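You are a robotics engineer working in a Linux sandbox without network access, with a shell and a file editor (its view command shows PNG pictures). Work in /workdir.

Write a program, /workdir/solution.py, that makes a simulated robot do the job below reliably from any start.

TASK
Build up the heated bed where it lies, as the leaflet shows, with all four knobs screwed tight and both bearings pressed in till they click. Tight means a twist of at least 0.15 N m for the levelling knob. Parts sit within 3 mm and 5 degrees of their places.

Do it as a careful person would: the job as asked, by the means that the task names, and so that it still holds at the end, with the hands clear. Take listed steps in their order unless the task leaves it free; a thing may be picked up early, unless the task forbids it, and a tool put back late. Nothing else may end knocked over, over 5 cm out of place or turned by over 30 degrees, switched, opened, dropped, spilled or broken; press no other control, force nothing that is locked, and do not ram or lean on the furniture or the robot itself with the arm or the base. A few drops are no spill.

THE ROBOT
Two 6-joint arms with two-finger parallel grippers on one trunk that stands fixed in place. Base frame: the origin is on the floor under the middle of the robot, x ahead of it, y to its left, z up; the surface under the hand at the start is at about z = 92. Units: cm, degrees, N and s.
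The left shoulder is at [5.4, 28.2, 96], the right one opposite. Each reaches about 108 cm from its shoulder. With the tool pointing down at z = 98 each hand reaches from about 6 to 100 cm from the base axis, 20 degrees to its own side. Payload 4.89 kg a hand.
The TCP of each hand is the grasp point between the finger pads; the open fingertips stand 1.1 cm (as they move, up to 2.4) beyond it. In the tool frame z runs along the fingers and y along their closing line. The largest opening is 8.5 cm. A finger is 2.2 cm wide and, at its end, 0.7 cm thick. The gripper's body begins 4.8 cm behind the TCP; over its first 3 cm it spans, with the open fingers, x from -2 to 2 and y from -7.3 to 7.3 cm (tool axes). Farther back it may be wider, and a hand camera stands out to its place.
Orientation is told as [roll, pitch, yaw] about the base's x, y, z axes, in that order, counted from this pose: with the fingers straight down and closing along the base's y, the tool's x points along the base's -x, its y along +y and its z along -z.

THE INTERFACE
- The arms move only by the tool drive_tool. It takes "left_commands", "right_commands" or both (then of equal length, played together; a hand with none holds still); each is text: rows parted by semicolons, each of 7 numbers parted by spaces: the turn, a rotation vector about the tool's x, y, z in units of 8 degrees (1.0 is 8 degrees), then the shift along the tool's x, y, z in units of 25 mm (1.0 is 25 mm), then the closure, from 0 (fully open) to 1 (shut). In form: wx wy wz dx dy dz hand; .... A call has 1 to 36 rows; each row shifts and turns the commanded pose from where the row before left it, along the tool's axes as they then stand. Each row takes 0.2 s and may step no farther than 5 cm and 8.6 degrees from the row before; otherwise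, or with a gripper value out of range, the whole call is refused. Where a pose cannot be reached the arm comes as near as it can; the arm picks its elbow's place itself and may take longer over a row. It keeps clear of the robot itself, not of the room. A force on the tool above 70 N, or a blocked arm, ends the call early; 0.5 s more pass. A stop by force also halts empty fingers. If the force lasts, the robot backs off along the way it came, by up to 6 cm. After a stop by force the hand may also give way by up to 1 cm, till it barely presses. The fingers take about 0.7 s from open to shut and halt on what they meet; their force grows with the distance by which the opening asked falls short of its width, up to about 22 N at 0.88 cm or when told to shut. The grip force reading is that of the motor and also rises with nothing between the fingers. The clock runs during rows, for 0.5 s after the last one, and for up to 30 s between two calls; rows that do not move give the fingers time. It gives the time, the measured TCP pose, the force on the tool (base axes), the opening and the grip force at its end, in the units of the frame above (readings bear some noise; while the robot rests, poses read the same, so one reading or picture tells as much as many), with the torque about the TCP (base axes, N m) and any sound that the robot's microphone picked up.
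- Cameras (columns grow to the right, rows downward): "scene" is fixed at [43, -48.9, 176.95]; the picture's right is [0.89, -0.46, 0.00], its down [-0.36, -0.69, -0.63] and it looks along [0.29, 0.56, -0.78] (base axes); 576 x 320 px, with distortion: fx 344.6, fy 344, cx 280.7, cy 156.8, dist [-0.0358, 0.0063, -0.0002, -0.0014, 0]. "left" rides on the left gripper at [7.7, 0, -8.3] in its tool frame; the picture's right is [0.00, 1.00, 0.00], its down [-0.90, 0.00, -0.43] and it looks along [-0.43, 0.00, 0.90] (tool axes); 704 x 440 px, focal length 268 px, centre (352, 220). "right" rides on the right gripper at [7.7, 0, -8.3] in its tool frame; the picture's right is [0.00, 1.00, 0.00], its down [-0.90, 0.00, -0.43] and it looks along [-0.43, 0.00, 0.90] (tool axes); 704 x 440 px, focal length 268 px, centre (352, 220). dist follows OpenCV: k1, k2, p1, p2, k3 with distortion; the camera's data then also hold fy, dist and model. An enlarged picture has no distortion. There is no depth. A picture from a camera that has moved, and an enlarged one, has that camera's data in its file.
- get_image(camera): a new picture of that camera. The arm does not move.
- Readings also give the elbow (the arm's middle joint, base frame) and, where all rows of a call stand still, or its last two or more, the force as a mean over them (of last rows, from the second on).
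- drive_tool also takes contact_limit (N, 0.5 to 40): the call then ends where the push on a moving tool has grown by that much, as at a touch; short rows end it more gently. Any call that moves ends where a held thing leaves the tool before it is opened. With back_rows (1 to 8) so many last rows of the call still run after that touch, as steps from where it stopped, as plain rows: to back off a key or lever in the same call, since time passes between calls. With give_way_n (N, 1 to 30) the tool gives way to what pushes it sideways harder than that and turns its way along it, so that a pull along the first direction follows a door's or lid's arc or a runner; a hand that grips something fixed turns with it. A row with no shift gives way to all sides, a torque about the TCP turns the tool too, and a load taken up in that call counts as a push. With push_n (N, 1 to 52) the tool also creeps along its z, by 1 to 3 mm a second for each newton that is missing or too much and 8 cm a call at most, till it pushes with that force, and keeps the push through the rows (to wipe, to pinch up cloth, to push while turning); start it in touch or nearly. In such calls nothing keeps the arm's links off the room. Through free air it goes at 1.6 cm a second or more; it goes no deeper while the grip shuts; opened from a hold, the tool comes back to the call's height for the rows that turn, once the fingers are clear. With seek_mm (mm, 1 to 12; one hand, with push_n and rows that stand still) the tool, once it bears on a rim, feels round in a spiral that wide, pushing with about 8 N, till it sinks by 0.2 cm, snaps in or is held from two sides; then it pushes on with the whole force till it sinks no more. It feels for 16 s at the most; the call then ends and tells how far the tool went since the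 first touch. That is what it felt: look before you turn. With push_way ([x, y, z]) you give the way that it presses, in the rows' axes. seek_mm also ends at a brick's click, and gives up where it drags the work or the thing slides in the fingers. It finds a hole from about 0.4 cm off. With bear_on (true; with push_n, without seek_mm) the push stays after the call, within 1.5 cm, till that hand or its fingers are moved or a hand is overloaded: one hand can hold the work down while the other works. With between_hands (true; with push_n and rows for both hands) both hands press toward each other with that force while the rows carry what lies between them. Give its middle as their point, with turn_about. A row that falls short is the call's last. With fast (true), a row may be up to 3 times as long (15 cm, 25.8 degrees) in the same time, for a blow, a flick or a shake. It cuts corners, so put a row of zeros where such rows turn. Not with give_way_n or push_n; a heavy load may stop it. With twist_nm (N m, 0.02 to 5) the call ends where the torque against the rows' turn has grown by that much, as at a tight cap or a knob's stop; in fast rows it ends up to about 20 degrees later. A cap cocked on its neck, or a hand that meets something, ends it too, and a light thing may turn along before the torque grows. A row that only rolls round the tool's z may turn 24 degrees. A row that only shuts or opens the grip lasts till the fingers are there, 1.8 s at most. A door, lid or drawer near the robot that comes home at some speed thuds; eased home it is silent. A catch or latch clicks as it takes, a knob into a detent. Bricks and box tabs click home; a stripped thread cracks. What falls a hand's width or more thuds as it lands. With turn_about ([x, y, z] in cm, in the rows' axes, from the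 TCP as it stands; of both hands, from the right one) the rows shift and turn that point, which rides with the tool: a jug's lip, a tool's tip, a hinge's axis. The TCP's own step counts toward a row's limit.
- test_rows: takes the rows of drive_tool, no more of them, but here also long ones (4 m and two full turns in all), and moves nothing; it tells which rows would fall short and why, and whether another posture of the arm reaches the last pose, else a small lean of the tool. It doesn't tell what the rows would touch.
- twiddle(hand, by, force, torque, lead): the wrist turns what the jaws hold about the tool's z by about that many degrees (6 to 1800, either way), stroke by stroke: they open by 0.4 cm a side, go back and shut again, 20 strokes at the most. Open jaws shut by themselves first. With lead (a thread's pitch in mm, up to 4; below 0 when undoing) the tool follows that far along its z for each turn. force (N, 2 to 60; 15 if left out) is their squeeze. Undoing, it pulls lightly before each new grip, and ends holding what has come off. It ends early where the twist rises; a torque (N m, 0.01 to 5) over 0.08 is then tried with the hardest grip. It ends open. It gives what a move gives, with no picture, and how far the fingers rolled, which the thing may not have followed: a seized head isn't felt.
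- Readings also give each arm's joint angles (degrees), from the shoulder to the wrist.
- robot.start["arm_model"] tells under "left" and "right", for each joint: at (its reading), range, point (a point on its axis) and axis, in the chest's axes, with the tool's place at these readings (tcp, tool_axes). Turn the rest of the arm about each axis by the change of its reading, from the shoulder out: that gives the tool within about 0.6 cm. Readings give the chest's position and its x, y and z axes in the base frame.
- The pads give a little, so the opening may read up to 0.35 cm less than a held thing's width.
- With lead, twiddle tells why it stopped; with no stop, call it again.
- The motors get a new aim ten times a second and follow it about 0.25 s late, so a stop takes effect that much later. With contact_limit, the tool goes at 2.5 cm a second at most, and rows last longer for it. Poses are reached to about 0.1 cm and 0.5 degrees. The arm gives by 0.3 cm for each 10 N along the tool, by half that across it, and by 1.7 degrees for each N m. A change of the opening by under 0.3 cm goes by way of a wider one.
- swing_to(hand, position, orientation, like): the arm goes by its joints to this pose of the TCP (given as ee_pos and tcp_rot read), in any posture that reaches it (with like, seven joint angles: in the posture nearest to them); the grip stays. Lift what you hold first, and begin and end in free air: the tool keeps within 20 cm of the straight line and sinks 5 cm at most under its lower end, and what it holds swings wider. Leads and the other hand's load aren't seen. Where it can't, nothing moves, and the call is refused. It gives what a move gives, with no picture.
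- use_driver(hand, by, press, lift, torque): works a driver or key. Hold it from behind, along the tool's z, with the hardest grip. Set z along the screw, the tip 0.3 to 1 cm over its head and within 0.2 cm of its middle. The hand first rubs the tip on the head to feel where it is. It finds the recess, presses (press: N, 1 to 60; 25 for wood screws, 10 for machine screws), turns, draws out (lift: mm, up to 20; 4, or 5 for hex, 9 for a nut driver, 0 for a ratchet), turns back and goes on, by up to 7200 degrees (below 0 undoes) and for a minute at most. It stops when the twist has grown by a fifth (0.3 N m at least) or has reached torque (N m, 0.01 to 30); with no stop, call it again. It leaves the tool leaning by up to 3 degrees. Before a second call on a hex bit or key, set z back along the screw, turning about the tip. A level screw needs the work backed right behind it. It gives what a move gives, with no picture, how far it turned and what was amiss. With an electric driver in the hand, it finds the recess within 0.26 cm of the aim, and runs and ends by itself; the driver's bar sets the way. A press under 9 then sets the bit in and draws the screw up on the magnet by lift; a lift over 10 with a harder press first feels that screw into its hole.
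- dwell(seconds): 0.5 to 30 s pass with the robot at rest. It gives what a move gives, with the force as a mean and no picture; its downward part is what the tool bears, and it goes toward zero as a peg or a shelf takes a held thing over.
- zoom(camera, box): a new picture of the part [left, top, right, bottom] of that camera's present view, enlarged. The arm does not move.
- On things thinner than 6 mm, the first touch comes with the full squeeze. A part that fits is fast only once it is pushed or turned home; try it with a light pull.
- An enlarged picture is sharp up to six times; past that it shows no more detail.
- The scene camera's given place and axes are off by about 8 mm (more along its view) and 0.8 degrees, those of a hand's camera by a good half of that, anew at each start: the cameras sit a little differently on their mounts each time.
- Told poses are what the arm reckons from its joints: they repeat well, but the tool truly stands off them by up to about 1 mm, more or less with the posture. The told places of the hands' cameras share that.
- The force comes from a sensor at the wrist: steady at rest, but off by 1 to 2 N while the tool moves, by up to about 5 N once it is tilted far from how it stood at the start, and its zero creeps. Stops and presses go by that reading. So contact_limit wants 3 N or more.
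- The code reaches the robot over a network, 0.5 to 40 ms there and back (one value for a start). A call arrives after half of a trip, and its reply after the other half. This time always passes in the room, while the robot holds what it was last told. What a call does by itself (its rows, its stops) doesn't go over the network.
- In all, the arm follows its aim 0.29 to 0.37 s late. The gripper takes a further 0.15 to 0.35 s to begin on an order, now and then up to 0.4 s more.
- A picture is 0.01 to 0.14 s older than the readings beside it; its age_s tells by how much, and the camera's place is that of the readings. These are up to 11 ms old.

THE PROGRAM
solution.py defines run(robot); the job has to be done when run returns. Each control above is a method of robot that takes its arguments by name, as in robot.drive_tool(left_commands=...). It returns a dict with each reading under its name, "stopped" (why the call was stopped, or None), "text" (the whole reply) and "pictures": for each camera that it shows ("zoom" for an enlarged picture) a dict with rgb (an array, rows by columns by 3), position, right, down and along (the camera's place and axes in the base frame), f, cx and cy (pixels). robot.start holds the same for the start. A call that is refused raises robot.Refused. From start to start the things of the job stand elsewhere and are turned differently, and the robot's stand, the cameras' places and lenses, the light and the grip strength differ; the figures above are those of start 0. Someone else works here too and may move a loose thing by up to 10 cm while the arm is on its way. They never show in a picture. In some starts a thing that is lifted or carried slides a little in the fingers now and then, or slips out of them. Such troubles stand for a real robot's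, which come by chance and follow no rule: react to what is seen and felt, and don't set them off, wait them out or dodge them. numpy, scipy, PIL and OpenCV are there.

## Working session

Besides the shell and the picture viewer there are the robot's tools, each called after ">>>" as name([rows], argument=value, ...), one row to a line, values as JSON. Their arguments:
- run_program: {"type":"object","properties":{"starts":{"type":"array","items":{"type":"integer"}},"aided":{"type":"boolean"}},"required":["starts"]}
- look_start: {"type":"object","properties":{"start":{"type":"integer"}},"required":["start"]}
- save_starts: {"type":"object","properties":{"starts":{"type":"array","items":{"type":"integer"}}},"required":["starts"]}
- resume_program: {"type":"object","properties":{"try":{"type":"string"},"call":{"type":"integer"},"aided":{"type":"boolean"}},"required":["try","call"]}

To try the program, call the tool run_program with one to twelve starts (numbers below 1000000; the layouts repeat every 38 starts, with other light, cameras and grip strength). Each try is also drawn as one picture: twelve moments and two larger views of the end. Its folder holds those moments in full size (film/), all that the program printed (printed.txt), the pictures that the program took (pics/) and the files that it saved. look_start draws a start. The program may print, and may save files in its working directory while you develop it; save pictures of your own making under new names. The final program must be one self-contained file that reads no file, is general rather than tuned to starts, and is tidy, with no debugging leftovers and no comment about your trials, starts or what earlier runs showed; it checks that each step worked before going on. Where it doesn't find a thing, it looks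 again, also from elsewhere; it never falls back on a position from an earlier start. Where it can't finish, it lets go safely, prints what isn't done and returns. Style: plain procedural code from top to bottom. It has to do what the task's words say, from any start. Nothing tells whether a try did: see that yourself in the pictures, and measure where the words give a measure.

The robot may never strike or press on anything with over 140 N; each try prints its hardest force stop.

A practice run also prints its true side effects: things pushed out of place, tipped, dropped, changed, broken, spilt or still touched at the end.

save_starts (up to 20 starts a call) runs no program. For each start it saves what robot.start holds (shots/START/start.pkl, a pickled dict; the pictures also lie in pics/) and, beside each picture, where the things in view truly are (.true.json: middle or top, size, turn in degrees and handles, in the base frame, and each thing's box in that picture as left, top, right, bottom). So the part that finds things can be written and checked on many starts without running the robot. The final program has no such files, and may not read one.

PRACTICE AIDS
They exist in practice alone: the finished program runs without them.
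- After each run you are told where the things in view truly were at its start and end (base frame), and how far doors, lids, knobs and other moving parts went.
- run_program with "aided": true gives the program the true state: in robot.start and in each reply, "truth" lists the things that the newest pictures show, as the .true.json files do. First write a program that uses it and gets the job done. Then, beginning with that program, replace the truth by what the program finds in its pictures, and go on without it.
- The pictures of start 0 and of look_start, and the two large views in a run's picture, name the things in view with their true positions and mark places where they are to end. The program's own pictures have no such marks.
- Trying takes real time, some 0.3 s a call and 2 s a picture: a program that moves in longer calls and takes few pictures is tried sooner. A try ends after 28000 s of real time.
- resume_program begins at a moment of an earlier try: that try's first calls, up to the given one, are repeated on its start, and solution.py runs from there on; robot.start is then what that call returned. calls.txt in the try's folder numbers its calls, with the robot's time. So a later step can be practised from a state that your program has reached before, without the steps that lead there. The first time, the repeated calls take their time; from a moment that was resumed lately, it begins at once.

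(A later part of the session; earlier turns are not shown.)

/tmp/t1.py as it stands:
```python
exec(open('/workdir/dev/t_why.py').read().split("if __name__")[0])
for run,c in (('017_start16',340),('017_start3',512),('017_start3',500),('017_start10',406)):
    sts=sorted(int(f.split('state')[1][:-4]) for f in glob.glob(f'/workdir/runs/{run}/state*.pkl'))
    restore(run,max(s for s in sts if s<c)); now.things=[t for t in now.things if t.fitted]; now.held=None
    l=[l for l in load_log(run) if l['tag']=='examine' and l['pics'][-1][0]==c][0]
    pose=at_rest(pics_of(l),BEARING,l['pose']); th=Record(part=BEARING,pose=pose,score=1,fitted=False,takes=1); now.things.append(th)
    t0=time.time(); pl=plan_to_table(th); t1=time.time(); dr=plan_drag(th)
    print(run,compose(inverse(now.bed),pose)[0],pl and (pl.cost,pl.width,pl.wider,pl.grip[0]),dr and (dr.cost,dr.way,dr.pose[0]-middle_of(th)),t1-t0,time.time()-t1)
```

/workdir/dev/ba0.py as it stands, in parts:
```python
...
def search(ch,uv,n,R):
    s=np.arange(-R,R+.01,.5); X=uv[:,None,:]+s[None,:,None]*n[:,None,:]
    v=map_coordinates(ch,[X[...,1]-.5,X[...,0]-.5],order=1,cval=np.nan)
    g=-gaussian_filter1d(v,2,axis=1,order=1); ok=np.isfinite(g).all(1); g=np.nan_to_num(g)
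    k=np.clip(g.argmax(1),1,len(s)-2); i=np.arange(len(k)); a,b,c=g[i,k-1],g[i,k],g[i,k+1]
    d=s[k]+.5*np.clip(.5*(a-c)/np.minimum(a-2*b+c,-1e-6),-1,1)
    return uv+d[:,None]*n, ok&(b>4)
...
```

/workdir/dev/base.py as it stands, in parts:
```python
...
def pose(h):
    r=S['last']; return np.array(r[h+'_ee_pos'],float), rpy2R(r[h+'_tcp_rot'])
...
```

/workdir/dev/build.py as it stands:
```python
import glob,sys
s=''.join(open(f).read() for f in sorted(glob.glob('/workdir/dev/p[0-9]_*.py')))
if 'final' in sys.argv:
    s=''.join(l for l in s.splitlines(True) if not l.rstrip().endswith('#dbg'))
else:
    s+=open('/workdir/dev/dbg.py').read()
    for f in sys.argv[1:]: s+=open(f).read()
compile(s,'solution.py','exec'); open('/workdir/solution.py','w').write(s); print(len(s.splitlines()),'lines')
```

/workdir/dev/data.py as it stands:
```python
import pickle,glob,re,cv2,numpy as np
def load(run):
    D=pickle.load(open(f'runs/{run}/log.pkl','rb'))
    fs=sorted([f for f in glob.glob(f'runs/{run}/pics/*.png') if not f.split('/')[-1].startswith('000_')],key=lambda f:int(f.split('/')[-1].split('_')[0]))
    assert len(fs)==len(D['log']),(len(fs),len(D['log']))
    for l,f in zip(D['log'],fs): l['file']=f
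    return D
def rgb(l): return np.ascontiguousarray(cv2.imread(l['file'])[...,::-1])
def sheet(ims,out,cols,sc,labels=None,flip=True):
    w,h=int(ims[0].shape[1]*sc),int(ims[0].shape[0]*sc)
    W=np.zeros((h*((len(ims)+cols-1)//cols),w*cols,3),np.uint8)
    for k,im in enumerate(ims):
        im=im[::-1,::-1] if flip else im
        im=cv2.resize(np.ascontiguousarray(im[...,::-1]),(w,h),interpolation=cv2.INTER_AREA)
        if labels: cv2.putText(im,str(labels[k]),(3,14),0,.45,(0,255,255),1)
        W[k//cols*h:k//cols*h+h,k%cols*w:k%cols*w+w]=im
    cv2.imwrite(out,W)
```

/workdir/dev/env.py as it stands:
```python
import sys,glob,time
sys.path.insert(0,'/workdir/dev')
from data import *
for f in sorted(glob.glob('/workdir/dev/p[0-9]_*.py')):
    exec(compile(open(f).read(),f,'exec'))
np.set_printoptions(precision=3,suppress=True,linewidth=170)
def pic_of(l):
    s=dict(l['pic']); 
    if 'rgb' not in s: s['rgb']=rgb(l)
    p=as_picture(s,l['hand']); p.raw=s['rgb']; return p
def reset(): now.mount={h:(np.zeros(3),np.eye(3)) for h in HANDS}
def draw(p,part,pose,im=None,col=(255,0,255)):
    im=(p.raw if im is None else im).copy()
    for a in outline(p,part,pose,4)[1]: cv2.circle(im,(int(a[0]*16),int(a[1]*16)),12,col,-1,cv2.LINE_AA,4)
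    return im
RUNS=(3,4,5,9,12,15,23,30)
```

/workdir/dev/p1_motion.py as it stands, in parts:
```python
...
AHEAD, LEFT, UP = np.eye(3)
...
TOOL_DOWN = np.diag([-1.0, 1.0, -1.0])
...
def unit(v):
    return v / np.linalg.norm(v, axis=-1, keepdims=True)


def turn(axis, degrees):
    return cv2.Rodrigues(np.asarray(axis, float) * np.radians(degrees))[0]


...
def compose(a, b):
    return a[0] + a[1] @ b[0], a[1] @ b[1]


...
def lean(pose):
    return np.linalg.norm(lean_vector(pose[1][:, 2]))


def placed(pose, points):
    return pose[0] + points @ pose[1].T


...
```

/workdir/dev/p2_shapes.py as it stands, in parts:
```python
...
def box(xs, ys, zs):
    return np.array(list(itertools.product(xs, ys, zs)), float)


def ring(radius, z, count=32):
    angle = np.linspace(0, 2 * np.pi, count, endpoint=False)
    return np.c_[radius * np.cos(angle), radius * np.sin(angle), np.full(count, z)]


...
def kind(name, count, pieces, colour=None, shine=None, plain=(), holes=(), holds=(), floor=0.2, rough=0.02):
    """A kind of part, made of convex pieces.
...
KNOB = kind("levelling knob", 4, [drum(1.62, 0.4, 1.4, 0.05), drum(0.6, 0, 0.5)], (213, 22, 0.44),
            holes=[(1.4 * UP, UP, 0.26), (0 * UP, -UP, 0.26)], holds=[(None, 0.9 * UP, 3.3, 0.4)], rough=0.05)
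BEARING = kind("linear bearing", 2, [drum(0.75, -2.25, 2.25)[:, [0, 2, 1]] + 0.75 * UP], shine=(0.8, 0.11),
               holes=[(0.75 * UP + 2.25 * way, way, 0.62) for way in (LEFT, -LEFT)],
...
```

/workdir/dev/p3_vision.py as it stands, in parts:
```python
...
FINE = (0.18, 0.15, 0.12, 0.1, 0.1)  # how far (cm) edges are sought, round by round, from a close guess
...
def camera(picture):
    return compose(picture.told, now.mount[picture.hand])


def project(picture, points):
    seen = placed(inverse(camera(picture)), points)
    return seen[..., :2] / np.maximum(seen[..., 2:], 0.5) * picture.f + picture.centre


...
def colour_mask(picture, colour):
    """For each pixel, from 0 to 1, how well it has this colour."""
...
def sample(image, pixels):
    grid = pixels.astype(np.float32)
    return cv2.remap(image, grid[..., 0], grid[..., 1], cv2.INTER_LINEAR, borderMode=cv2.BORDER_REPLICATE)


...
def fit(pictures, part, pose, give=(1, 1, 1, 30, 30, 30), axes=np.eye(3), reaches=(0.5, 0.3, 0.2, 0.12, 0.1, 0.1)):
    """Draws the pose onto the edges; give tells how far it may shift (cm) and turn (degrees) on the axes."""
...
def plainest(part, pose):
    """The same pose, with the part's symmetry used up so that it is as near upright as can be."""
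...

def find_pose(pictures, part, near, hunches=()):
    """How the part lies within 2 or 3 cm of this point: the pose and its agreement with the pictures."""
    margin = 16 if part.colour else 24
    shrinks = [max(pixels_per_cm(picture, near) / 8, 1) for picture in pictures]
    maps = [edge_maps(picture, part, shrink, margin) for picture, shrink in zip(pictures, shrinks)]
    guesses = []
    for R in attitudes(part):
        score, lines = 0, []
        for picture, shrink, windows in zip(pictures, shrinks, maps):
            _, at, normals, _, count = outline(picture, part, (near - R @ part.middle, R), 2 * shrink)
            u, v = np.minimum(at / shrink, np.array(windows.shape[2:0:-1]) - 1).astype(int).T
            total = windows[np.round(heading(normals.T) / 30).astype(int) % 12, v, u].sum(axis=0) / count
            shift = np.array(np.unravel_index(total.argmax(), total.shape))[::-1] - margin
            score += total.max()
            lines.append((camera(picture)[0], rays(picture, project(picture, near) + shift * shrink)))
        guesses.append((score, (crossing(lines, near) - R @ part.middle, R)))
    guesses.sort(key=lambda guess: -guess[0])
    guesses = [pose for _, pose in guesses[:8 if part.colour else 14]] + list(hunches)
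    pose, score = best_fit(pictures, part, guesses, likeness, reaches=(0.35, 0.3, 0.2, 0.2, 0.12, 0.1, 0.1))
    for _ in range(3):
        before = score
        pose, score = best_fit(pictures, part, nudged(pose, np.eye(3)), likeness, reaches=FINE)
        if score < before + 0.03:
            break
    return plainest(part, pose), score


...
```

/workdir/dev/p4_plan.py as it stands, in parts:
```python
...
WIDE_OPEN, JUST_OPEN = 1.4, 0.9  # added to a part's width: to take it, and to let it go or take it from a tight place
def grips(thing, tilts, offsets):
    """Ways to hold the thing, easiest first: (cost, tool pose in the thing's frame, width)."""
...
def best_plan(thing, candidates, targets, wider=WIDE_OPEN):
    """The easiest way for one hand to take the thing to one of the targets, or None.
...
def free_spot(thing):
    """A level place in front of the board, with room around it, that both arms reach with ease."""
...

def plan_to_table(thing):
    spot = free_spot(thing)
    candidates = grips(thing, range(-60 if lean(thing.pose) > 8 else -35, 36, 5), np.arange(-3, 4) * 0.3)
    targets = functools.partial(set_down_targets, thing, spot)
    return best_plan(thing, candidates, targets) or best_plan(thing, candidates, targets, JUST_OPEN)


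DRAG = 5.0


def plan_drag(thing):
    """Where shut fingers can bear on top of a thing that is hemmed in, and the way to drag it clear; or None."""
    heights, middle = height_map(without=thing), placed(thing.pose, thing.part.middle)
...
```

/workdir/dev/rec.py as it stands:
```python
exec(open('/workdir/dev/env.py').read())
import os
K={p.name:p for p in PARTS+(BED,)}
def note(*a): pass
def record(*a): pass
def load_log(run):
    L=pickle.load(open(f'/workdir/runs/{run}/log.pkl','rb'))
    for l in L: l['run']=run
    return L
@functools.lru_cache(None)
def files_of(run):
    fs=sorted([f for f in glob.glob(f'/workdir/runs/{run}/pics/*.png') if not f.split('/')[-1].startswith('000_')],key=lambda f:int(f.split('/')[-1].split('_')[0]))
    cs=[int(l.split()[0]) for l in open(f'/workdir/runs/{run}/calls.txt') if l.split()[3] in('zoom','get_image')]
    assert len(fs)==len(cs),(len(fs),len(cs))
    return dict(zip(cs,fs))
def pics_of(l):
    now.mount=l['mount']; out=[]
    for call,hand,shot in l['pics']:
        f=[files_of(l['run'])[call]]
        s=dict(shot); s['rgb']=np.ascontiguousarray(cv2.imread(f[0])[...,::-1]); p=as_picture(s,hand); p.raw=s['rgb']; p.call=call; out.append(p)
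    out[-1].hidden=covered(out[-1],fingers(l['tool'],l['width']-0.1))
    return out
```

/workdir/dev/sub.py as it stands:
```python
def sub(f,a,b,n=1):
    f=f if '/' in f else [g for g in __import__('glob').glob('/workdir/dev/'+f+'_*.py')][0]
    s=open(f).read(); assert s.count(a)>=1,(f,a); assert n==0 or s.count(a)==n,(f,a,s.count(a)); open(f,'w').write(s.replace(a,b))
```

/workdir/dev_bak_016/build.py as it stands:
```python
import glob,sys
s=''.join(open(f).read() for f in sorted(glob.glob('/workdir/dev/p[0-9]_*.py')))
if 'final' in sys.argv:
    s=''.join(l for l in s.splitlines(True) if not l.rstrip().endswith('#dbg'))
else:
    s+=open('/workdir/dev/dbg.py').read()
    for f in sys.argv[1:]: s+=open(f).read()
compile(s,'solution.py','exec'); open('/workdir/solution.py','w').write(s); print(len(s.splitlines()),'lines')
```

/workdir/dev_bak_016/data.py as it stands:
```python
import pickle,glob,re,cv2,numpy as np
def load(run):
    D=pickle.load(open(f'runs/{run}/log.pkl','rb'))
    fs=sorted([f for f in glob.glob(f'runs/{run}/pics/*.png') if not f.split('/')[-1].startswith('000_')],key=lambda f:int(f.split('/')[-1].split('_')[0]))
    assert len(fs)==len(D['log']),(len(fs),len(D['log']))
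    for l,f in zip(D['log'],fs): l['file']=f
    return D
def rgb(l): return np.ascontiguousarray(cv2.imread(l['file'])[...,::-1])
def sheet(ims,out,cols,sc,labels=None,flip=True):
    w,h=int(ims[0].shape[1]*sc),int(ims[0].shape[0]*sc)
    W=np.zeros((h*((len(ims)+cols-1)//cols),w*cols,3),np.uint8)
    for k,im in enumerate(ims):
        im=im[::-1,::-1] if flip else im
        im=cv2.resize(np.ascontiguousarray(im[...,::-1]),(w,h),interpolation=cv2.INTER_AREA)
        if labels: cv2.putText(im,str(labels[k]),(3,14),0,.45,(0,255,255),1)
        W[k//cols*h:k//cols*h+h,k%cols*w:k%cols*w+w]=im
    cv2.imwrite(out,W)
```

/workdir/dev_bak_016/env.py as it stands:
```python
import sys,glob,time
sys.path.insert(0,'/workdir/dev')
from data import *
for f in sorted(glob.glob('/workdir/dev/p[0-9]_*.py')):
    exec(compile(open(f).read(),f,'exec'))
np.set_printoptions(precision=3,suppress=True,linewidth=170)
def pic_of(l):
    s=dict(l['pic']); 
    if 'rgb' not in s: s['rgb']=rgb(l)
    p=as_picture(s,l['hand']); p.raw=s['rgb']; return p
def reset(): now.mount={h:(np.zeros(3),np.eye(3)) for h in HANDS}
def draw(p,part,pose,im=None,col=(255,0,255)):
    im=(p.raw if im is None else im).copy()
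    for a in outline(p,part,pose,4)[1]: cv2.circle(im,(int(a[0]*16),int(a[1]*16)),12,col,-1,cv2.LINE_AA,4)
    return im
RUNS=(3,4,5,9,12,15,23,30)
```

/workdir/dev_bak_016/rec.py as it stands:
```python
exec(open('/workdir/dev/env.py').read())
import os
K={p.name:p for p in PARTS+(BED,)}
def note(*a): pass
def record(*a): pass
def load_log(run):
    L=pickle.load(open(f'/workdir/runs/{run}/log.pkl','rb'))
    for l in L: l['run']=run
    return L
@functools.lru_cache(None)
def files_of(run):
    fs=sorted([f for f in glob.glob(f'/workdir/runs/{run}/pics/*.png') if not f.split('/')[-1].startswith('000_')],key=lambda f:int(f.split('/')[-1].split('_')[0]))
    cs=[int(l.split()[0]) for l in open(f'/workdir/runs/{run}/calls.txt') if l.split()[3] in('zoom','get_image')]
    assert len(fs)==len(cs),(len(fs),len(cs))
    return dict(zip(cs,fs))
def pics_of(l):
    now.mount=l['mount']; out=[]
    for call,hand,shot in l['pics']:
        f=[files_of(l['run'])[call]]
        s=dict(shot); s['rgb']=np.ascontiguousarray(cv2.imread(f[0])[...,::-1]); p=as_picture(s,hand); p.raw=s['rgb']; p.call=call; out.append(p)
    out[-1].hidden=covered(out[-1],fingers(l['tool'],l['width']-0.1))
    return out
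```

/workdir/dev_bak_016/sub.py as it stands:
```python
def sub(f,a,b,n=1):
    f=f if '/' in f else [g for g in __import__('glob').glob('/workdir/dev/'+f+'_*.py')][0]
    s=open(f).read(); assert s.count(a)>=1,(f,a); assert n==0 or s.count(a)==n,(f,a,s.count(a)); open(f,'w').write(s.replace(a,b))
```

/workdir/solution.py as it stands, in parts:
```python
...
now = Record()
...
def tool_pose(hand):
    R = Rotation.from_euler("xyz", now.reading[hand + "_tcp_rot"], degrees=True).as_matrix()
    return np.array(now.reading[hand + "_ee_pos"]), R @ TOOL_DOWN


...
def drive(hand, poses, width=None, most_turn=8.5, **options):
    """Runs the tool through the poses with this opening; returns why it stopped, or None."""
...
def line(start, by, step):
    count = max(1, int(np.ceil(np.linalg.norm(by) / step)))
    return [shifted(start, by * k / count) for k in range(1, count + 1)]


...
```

View /workdir/tmp_a.png

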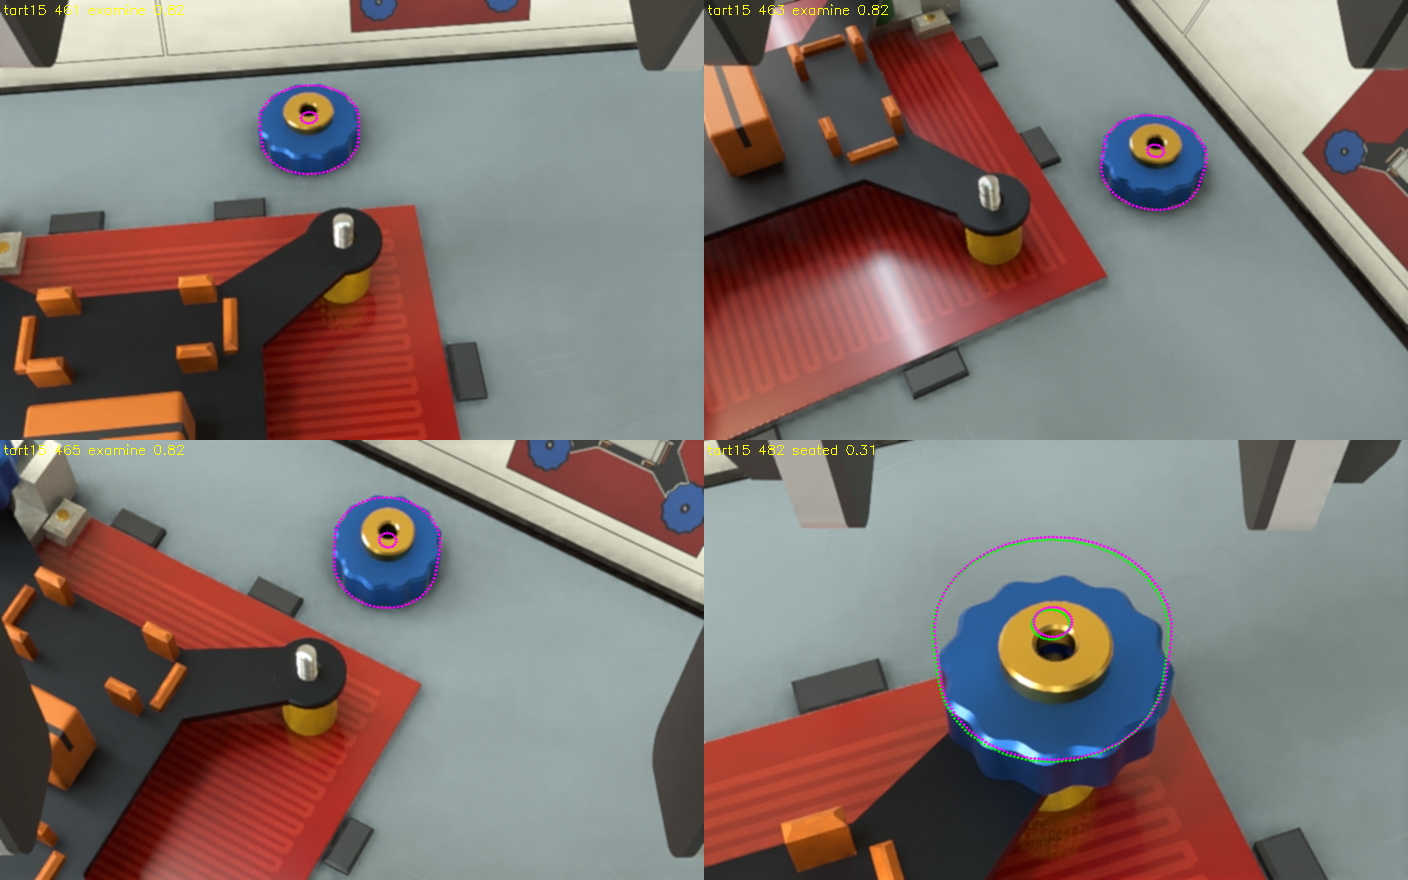

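```bash
cd /workdir && python - <<'E'
exec(open('dev/sub.py').read())
sub('p3','''def find_pose(pictures''','''def right_way_round(pictures, pose):
    """A knob's pose, turned over where the face in best view belies it: the hub's side shows brass."""
    wheel = placed(pose, 0.9 * UP)
    facing, picture = max(((unit(camera(picture)[0] - wheel) @ pose[1][:, 2], picture) for picture in pictures),
                          key=lambda entry: abs(entry[0]))
    around_hole = project(picture, placed(pose, ring(0.5, 0.9 + 0.6 * np.sign(facing))))
    brass = sample(colour_mask(picture, BRASS), around_hole[None]).mean()
    note("      brass", facing, brass)  #dbg
    if abs(facing) < 0.4 or (brass > 0.25) == (facing < 0):
        return pose
    return fit(pictures, KNOB, compose(pose, (1.8 * UP, turn(AHEAD, 180))), reaches=FINE)


def find_pose(pictures''')
sub('p3','''    return plainest(part, pose), score
''','''    return plainest(part, right_way_round(pictures, pose) if part is KNOB else pose), score
''')
sub('p2','''BEARING = kind(''','''BRASS = (42, 20, 0.35)
BEARING = kind(''')
E
cat > /tmp/t2.py <<'E'
exec(open('/workdir/dev/rec.py').read())
import re
OUT=[]
def note(*a): OUT.append(a[1:])
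res=[]
for d in sorted(glob.glob('/workdir/runs/01[4-7]_start*')):
    run=d.split('/')[-1]; txt=open(d+'/log.txt').read()
    for l in load_log(run):
        if l['tag']=='examine' and l['part']==KNOB.name and l['score']>.5:
            c=l['pics'][-1][0]; m=re.search(rf'c{c}\s+examine levellin \S+ true \[.*?\] (\d+)',txt)
            if not m: continue
            P=pics_of(l); new=right_way_round(P,l['pose']); f,b=OUT[-1]; res.append((f,b,int(m[1]),lean(l['pose']),lean(new),run,c))
a=np.array([r[:5] for r in res]); print(len(a),'top side: brass max',np.sort(a[(a[:,0]>.4)&(a[:,2]<120),1])[-6:])
for r in res:
    if r[0]<.6 or r[1]>.1 or abs(r[2]-r[4])>20: print(np.round(r[:5],2),r[5:])
E
python /tmp/t2.py
```

```text
265 top side: brass max [0. 0. 0. 0. 0. 0.]
[ 0.42  0.   36.   37.24 37.24] ('014_start24', 510)
[ 0.42  0.   32.   32.62 32.62] ('016_start37', 533)
[ -0.76   1.   173.   172.9  172.9 ] ('017_start0', 236)
[ -0.76   1.   173.   172.92 172.92] ('017_start0', 238)
[ 0.54  0.   90.   91.44 91.44] ('017_start0', 255)
[-0.53  0.47 90.   86.62 86.62] ('017_start0', 373)
[-0.53  0.48 90.   86.7  86.7 ] ('017_start0', 375)
[-0.52  0.91 90.   89.01 89.01] ('017_start0', 392)
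[ 0.42  0.   90.   92.68 92.68] ('017_start15', 307)
[ 0.47  0.   90.   90.03 90.03] ('017_start15', 309)
[ -0.82   0.95 180.   179.16 179.16] ('017_start15', 321)
[ 0.45  0.   90.   90.74 90.74] ('017_start15', 338)
[  0.74   0.96 180.     3.4  177.93] ('017_start15', 465)
[ -0.82   0.95 180.   178.72 178.72] ('017_start15', 487)
[ 0.55  0.   90.   90.31 90.31] ('017_start15', 504)
[ -0.82   1.   180.   179.59 179.59] ('017_start19', 270)
[ -0.89   1.   180.   178.86 178.86] ('017_start19', 285)
[ -0.88   1.   180.   178.93 178.93] ('017_start19', 299)
[ -0.81   1.   180.   179.4  179.4 ] ('017_start19', 313)
[ 0.56  0.   90.   90.38 90.38] ('017_start19', 328)
[ 0.55  0.   30.   30.6  30.6 ] ('017_start3', 261)
[ 0.46  0.   35.   36.01 36.01] ('017_start3', 365)
[ -0.87   1.   171.   171.81 171.81] ('017_start33', 303)
[ 0.55  0.   90.   91.34 91.34] ('017_start33', 320)
[ -0.7    0.98 172.   171.17 171.17] ('017_start6', 244)
[ 0.46  0.   90.   90.6  90.6 ] ('017_start6', 261)
```

```bash
cd /workdir && python - <<'E'
exec(open('dev/sub.py').read())
s=open('dev/p4_plan.py').read()
a=s.index('def plan_to_table'); b=s.index('DRAG = 5.0')
s=s[:a]+'''def plan_to_table(thing):
    """The easiest way to take a thing that lies badly and set it down in the open, or None."""
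    tilts = range(-60 if lean(thing.pose) > 8 else -35, 36, 5)
    targets = functools.partial(set_down_targets, thing, free_spot(thing))
    for wider, steps in ((WIDE_OPEN, 3), (JUST_OPEN, 4 if thing.part is BEARING else 3)):
        plan = best_plan(thing, grips(thing, tilts, 0.3 * np.arange(-steps, steps + 1)), targets, wider)
        if plan:
            return plan
    return None


'''+s[b:]
open('dev/p4_plan.py','w').write(s)
sub('p3','''    note("      brass", facing, brass)  #dbg
''','')
E
python /tmp/t1.py; f(){ echo "== $1"; awk -v a=$2 -v b=$3 '{c=substr($2,2)+0} c>=a&&c<=b' runs/017_start$1/log.txt | grep -v "identify.* 0\.[0-5][0-9] " | cut -c1-150; }; f 19 258 345; f 6 215 262; f 3 255 300
```

```text
017_start16 [-5.277 -0.133  0.057] None (np.float64(3.9662630480951173), array([-0.983,  0.184,  0.   ]), array([-0.737,  0.138,  3.163])) 1.405038833618164 2.834589958190918
017_start3 [15.31   5.09  -0.864] (np.float64(2.822279878743703), 4.5, 0.9, array([-1.2  ,  0.   ,  2.947])) (np.float64(4.962213476541688), array([-0.603,  0.798,  0.   ]), array([-0.68 ,  2.284,  3.141])) 0.7168262004852295 2.8139753341674805
017_start3 [15.21   5.062 -0.786] (np.float64(2.4436461119490107), 4.5, 1.4, array([-0.802, -0.   ,  3.086])) (np.float64(3.9903678260992956), array([-0.603,  0.798,  0.   ]), array([-0.476,  2.004,  3.141])) 0.17346715927124023 2.2469255924224854
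017_start10 [-7.261 -1.035 -0.054] (np.float64(2.7411158158516997), 4.5, 0.9, array([ 1.2  , -0.   ,  3.047])) (np.float64(0.9722112899481838), array([-0.983,  0.184,  0.   ]), array([ 0.   , -0.   ,  3.163])) 0.9841012954711914 1.9169814586639404
== 19
   400 c258 INJECTED drop levelling knob bed xy [6.06 7.25 4.55]
   400 c258 TROUBLE the levelling knob is not in the fingers
   409 c263    examine levellin 0.14 true [ 0.93  1.93 -1.75] 0 at [80.73  2.43 94.75] lean 14.40
   413 c266    identify levellin 0.89 true [ 0.   -0.05 -0.01] 180 at [81.8   5.75 93.59] lean 178.22
   413 c266 survey lin[72 26]0.81 lin[79 26]0.79 lev[82  6]0.89
   420 c270    examine levellin 0.89 true [ 0.09 -0.07 -0.01] 180 at [81.89  5.73 93.59] lean 179.59
   420 c270 plan levelling knob aside right 30.10 tilt 20 -60
   425 c272    over levellin 0.91 true [ 0.06 -0.08  0.  ] 180 d [-0.03 -0.    0.  ] [ 0. -0.  0.]
   431 c276    took levelling knob right w 3.32 off [-0.01  0.04 -0.01]
   438 c279    set down [-0.07  0.12  1.15] [-0.9, -2.3, -0.5]
   449 c285    examine levellin 0.89 true [ 0.04 -0.1  -0.03] 180 at [50.64  0.7  92.67] lean 178.86
   449 c285 plan levelling knob aside right 29.95 tilt 20 -60
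   456 c287    over levellin 0.89 true [ 0.06 -0.1   0.  ] 180 d [0.02 0.   0.  ] [ 0. -0.  0.]
   460 c290    took levelling knob right w 3.32 off [ 0.02 -0.01  0.06]
   467 c293    set down [-0.08 -0.02  1.09] [-0.7, -2.1, -1.0]
   478 c299    examine levellin 0.89 true [ 0.02 -0.16 -0.04] 180 at [51.02 -0.26 92.66] lean 178.93
   478 c299 plan levelling knob aside right 29.95 tilt 20 -60
   485 c301    over levellin 0.90 true [ 0.02 -0.18  0.  ] 180 d [-0.   -0.03  0.  ] [ 0. -0. -0.]
   492 c306    took levelling knob right w 3.25 off [-0.03 -0.05  0.06]
   493 c307 TROUBLE the levelling knob is not in the fingers
   494 c308    stop: stopped in row 1 (right hand): the held thing left the tool; the commanded pose is now the measured one
   495 c309    let_go: stopped in row 1 (right hand): the held thing left the tool; the commanded pose is now the measured one
   502 c313    examine levellin 0.89 true [-0.03 -0.13 -0.  ] 180 at [50.87 -0.43 92.7 ] lean 179.40
   502 c313 plan levelling knob aside right 29.95 tilt 20 -60
   509 c315    over levellin 0.90 true [-0.04 -0.12  0.  ] 180 d [-0.    0.01  0.  ] [ 0. -0.  0.]
   514 c318    took levelling knob right w 3.25 off [ 0.05 -0.02 -0.02]
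   522 c322    set down [-0.05  0.08  0.96] [-1.0, -1.6, -0.7]
   534 c328    examine levellin 0.85 true [ 0.01 -0.12  0.07] 90 at [53.01 -0.02 93.77] lean 90.38
   534 c328 plan levelling knob aside right 8.76 tilt 30 -60
   541 c330    over levellin 0.86 true [ 0.01 -0.14  0.07] 90 d [-0.   -0.02  0.  ] [-0. -0. -0.]
   548 c335    took levelling knob right w 3.25 off [-0.02 -0.02  0.08]
   557 c339    set down [0.01 0.06 0.03] [-1.0, -2.0, -0.4]
   568 c345    examine levellin 0.89 true [-0.07 -0.17  0.05] 0 at [52.53  0.03 92.75] lean 1.51
   568 c345 plan levelling knob direct right 0.06 tilt 0 0
== 6
   343 c215 INJECTED drop levelling knob bed xy [3.43 0.3  4.41]
   343 c215 TROUBLE the levelling knob is not in the fingers
   352 c220    examine levellin 0.82 true [0.05 0.04 0.03] 20 at [82.25 -0.36 96.23] lean 19.52
   352 c220 drag {'cost': np.float64(2.977125628525323), 'hand': 'right', 'pose': (array([82.91, -0.73, 99.96]), array([[-0.84, -0.5 ,  0.22],
   364 c226    bears [-0.04  0.01 -0.15] [0.4, 0.2, 2.6]
   368 c227    dragged [ 3.61 -3.49 -0.27] [-0.2, 0.3, 0.1]
   377 c232    examine levellin 0.91 true [-0.02  0.04  0.05] 19 at [82.58 -0.36 96.25] lean 19.18
   377 c232 drag {'cost': np.float64(2.7764353952218506), 'hand': 'right', 'pose': (array([83.25, -0.72, 99.98]), array([[-0.84, -0.5 ,  0.22],
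   389 c238    bears [-0.01 -0.01 -0.17] [0.3, -0.1, 2.4]
   392 c239    dragged [ 3.67 -3.46 -0.28] [-0.3, 0.1, -0.1]
   401 c244    examine levellin 0.71 true [-0.   -0.02 -0.01] 172 at [88.3  -0.82 93.79] lean 171.17
   401 c244 plan levelling knob aside right 28.22 tilt 20 -61
   406 c246    over levellin 0.71 true [ 0.06 -0.   -0.01] 172 d [0.06 0.01 0.  ] [ 0. -0.  0.]
   413 c251    took levelling knob right w 3.29 off [-0.04  0.04  0.03]
   422 c255    set down [-0.03 -0.08 -0.14] [2.1, 1.6, -0.2]
   434 c261    examine levellin 0.75 true [-0.02 -0.01  0.07] 90 at [57.48 -0.11 93.67] lean 90.60
   434 c261 plan levelling knob aside left 8.67 tilt 30 -60
== 3
   412 c255    stop: stopped in row 1 (right hand): the held thing left the tool; the commanded pose is now the measured one
   412 c255 INJECTED drop levelling knob bed xy [0.72 0.1  4.26]
   412 c255 TROUBLE the levelling knob is not in the fingers
   426 c261    examine levellin 0.85 true [ 0.   -0.08  0.  ] 30 at [76.7  10.42 96.4 ] lean 30.60
   426 c261 drag {'cost': np.float64(4.266739463145917), 'hand': 'left', 'pose': (array([ 76.87,  10.89, 100.16]), array([[-1.,  0.,  0.],
   436 c267    bears [-0.03  0.02 -0.1 ] [0.2, 0.4, 0.8]
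   439 c268    dragged [-1.35  4.83 -0.08] [-0.2, 0.0, 0.3]
   448 c273    examine levellin 0.32 true [-0.61  0.69  1.22] 19 at [76.19 11.19 97.42] lean 79.41
   463 c286 survey lev[ 75 -20]0.94 lin[72 41]0.80 lin[79 41]0.78 lev[79 11]0.54
   469 c290    examine levellin 0.91 true [-0.04  0.01  0.02] 0 at [ 74.96 -20.49  93.62] lean 2.58
   469 c290 plan levelling knob direct right 0.29 tilt 0 0
   473 c292    over levellin 0.90 true [-0.05  0.01 -0.  ] 0 d [-0.01  0.    0.  ] [0. 0. 0.]
   478 c295    took levelling knob right w 3.24 off [-0.03 -0.   -0.01]
   484 c298    held levellin 0.77 true [-0.08  0.03  0.08] 1 SHIFT [-0.04 -0.06  0.03] d [-0.01  0.01 -0.05] [0.01 0.53 0.01]
   484 c299    bed heated b 0.60 d [-0.12  0.1   0.  ] [ 0.   -0.    0.09]
```

```bash
cd /workdir && sed -n 276,281p runs/017_start19/calls.txt; python dev/build.py && cat >> solution.py <<'E'

def run(robot):
    r = robot.start
    now.robot, now.reading, now.sounds, now.closure, now.aim = robot, r, "", {"right": 1.0}, {}
    now.aim["right"] = tool_pose("right")
    print(r["right_ee_pos"], r["right_tcp_rot"], r["right_wrist_force"], r["right_joint angles"], r["right_opening"])
    robot.get_image(camera="right"); robot.get_image(camera="scene")
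    for k in range(8):
        why = drive("right", line(now.aim["right"], -0.3 * UP, 0.15), contact_limit=5)
        r = now.reading
        print(why and why[:70], r["right_ee_pos"], r["right_wrist_force"], r["right_wrist_torque"])
        if why: break
    robot.get_image(camera="right")
E
```

```text
276 430.9 s drive_tool
277 432.3 s drive_tool
278 436.4 s drive_tool
279 438.0 s drive_tool
280 439.7 s drive_tool
281 441.4 s drive_tool
1713 lines
```

>>> resume_program(try="017_start19", call=278, aided=true)

```text
start 19: the program ran to its end; ended at 441 s after 7 calls; force stops 0; side effects: pb knob4 is still touched; picture: runs/018_start19/film.png
truly, at the start (base frame, cm): cable bracket middle [65.6, 17.9, 93.7], turned -52.0 degrees; short spacer middle [60.3, -22.1, 93.6], turned -171.0 degrees; long spacer middle [84.0, -19.3, 93.8], turned -14.0 degrees; long spacer middle [85.5, -13.2, 93.8], turned -136.0 degrees; long spacer middle [61.4, 2.9, 93.8], turned 30.0 degrees; carriage plate middle [77.3, 14.0, 93.9], turned -86.0 degrees; levelling knob middle [55.9, -2.2, 92.7], turned -49.0 degrees; levelling knob middle [94.8, -31.0, 92.7], turned -21.0 degrees; levelling knob middle [84.5, -28.9, 93.6], turned 103.0 degrees; levelling knob middle [87.8, -38.9, 93.6], turned -17.0 degrees; linear bearing middle [72.2, 26.0, 93.6], turned -90.0 degrees; linear bearing middle [79.2, 26.0, 93.6], turned -90.0 degrees; heated bed middle [74.3, -5.0, 94.5], turned -90.0 degrees; bed kit board middle [74.3, -5.0, 92.6], turned -90.0 degrees
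truly, at the end (base frame, cm): cable bracket middle [81.0, 0.5, 94.0], turned -90.0 degrees; short spacer middle [79.8, 0.4, 94.3], turned -128.0 degrees; long spacer middle [68.8, 0.4, 94.1], turned 14.0 degrees; long spacer middle [79.8, -10.5, 94.1], turned 13.0 degrees; carriage plate middle [74.4, -5.1, 96.0], turned -90.0 degrees; levelling knob middle [68.9, 0.5, 96.5], turned -81.0 degrees; levelling knob middle [79.9, 0.4, 96.5], turned -96.0 degrees; levelling knob middle [52.6, 0.2, 94.7], turned -103.0 degrees; linear bearing middle [72.2, 26.0, 93.6], turned -90.0 degrees; linear bearing middle [79.2, 26.0, 93.6], turned -90.0 degrees; bed kit board middle [74.3, -5.0, 92.6], turned -90.0 degrees; heated bed middle [74.3, -5.0, 94.5], turned -90.0 degrees
[54.42, 0.09, 97.22] [-0.2, 60.0, -0.5] [-1.0, -1.8, -1.5] [21.7, 56.7, 0.0, 35.4, 34.0, 71.1, 11.5] 3.32
None [54.43, 0.08, 96.89] [-1.2, -2.5, -0.8] [0.19, 0.04, -0.3]
None [54.43, 0.07, 96.55] [-0.9, -2.4, -1.0] [0.18, 0.09, -0.27]
None [54.42, 0.08, 96.25] [-0.7, -2.4, -1.5] [0.19, 0.14, -0.29]
stopped in row 2 (right hand): the force on the tool changed by as muc [54.42, 0.07, 96.0] [-0.5, -1.9, -1.7] [0.15, 0.19, -0.23]
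```

```bash
cd /workdir && ls runs/018_start19/pics runs/018_start19/film | tail -22; python - <<'E'
import cv2,glob,numpy as np
f=sorted(glob.glob('/workdir/runs/018_start19/pics/*.png'))[-3:]
im=[cv2.resize(cv2.imread(x),(704,440)) for x in f]
g=cv2.imread('/workdir/runs/018_start19/film.png')
im.append(cv2.resize(g[600:,:640],(704,440)))
cv2.imwrite('/workdir/tmp_a.png',np.vstack([np.hstack(im[:2]),np.hstack(im[2:])]))
E
```

```text
runs/018_start19/film:
00_0s.png
01_29s.png
02_55s.png
03_73s.png
04_100s.png
05_134s.png
06_170s.png
07_214s.png
08_265s.png
09_312s.png
10_389s.png
11_441s.png

runs/018_start19/pics:
320_right.json
320_right.png
321_scene.json
321_scene.png
326_right.json
326_right.png
```

View /workdir/tmp_a.png

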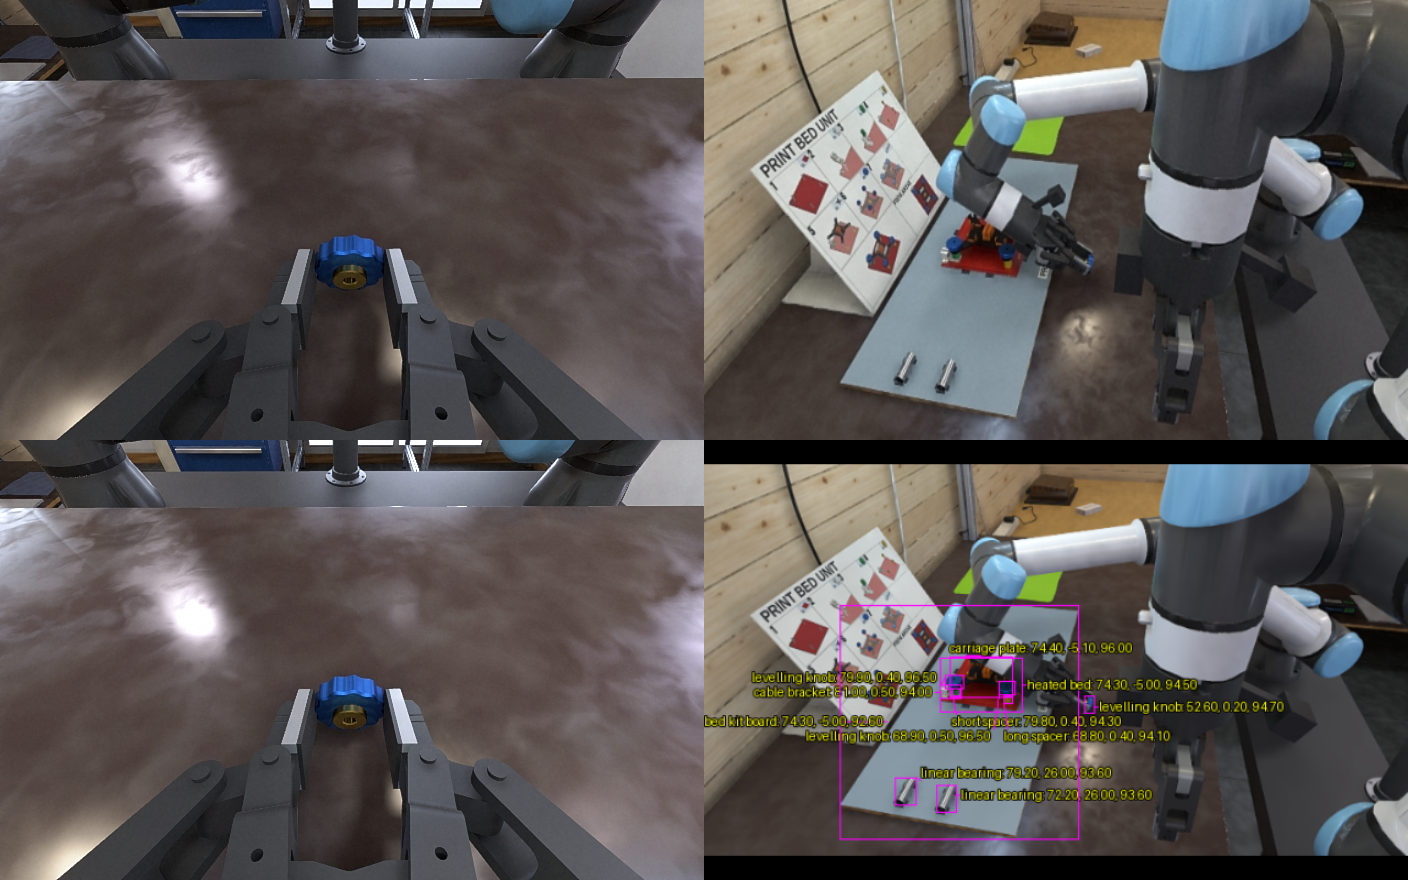

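```bash
cd /workdir && cat runs/018_start19/pics/321_scene.json; python - <<'E'
exec(open('/workdir/dev/env.py').read())
import json
j=json.load(open('/workdir/runs/018_start19/pics/321_scene.json')); im=cv2.imread('/workdir/runs/018_start19/pics/321_scene.png'); S=4
im=cv2.resize(im,None,fx=S,fy=S,interpolation=cv2.INTER_CUBIC)
R=np.array([j['right'],j['down'],j['along']]); Kk=np.array([[j['f'],0,j['cx']],[0,j.get('fy',j['f']),j['cy']],[0,0,1]])
def pr(P):
    q=(P-j['position'])@R.T
    return cv2.projectPoints(q,np.zeros(3),np.zeros(3),Kk,np.array(j.get('dist',[0]*5),float))[0][:,0]*S
for pose in ((np.array([42,40,120.]),TOOL_DOWN),(np.array([54.42,.09,97.22]),Rotation.from_euler('xyz',[-.2,60,-.5],degrees=True).as_matrix()@TOOL_DOWN)):
  for s in (8,12,16,20,24):
    for a in pr(placed(pose,ring(4.5,-s,60))): cv2.circle(im,(int(a[0]),int(a[1])),2,(255,0,255),-1)
  for a in pr(placed(pose,box((0,),(0,),(0,2)))): cv2.circle(im,(int(a[0]),int(a[1])),3,(0,255,0),-1)
cv2.imwrite('/workdir/tmp_a.png',im[:,600:2100])
E
```

```text
{"position": [47.73, 70.35, 154.84], "right": [-0.9825, -0.1862, 0.0], "down": [-0.105, 0.5544, -0.8256], "along": [0.1537, -0.8112, -0.5642], "f": 375.6, "cx": 280.7, "cy": 156.8, "fy": 374.8, "dist": [-0.0358, 0.0063, -0.0002, -0.0014, 0], "model": "radial", "age_s": 0.102}
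```

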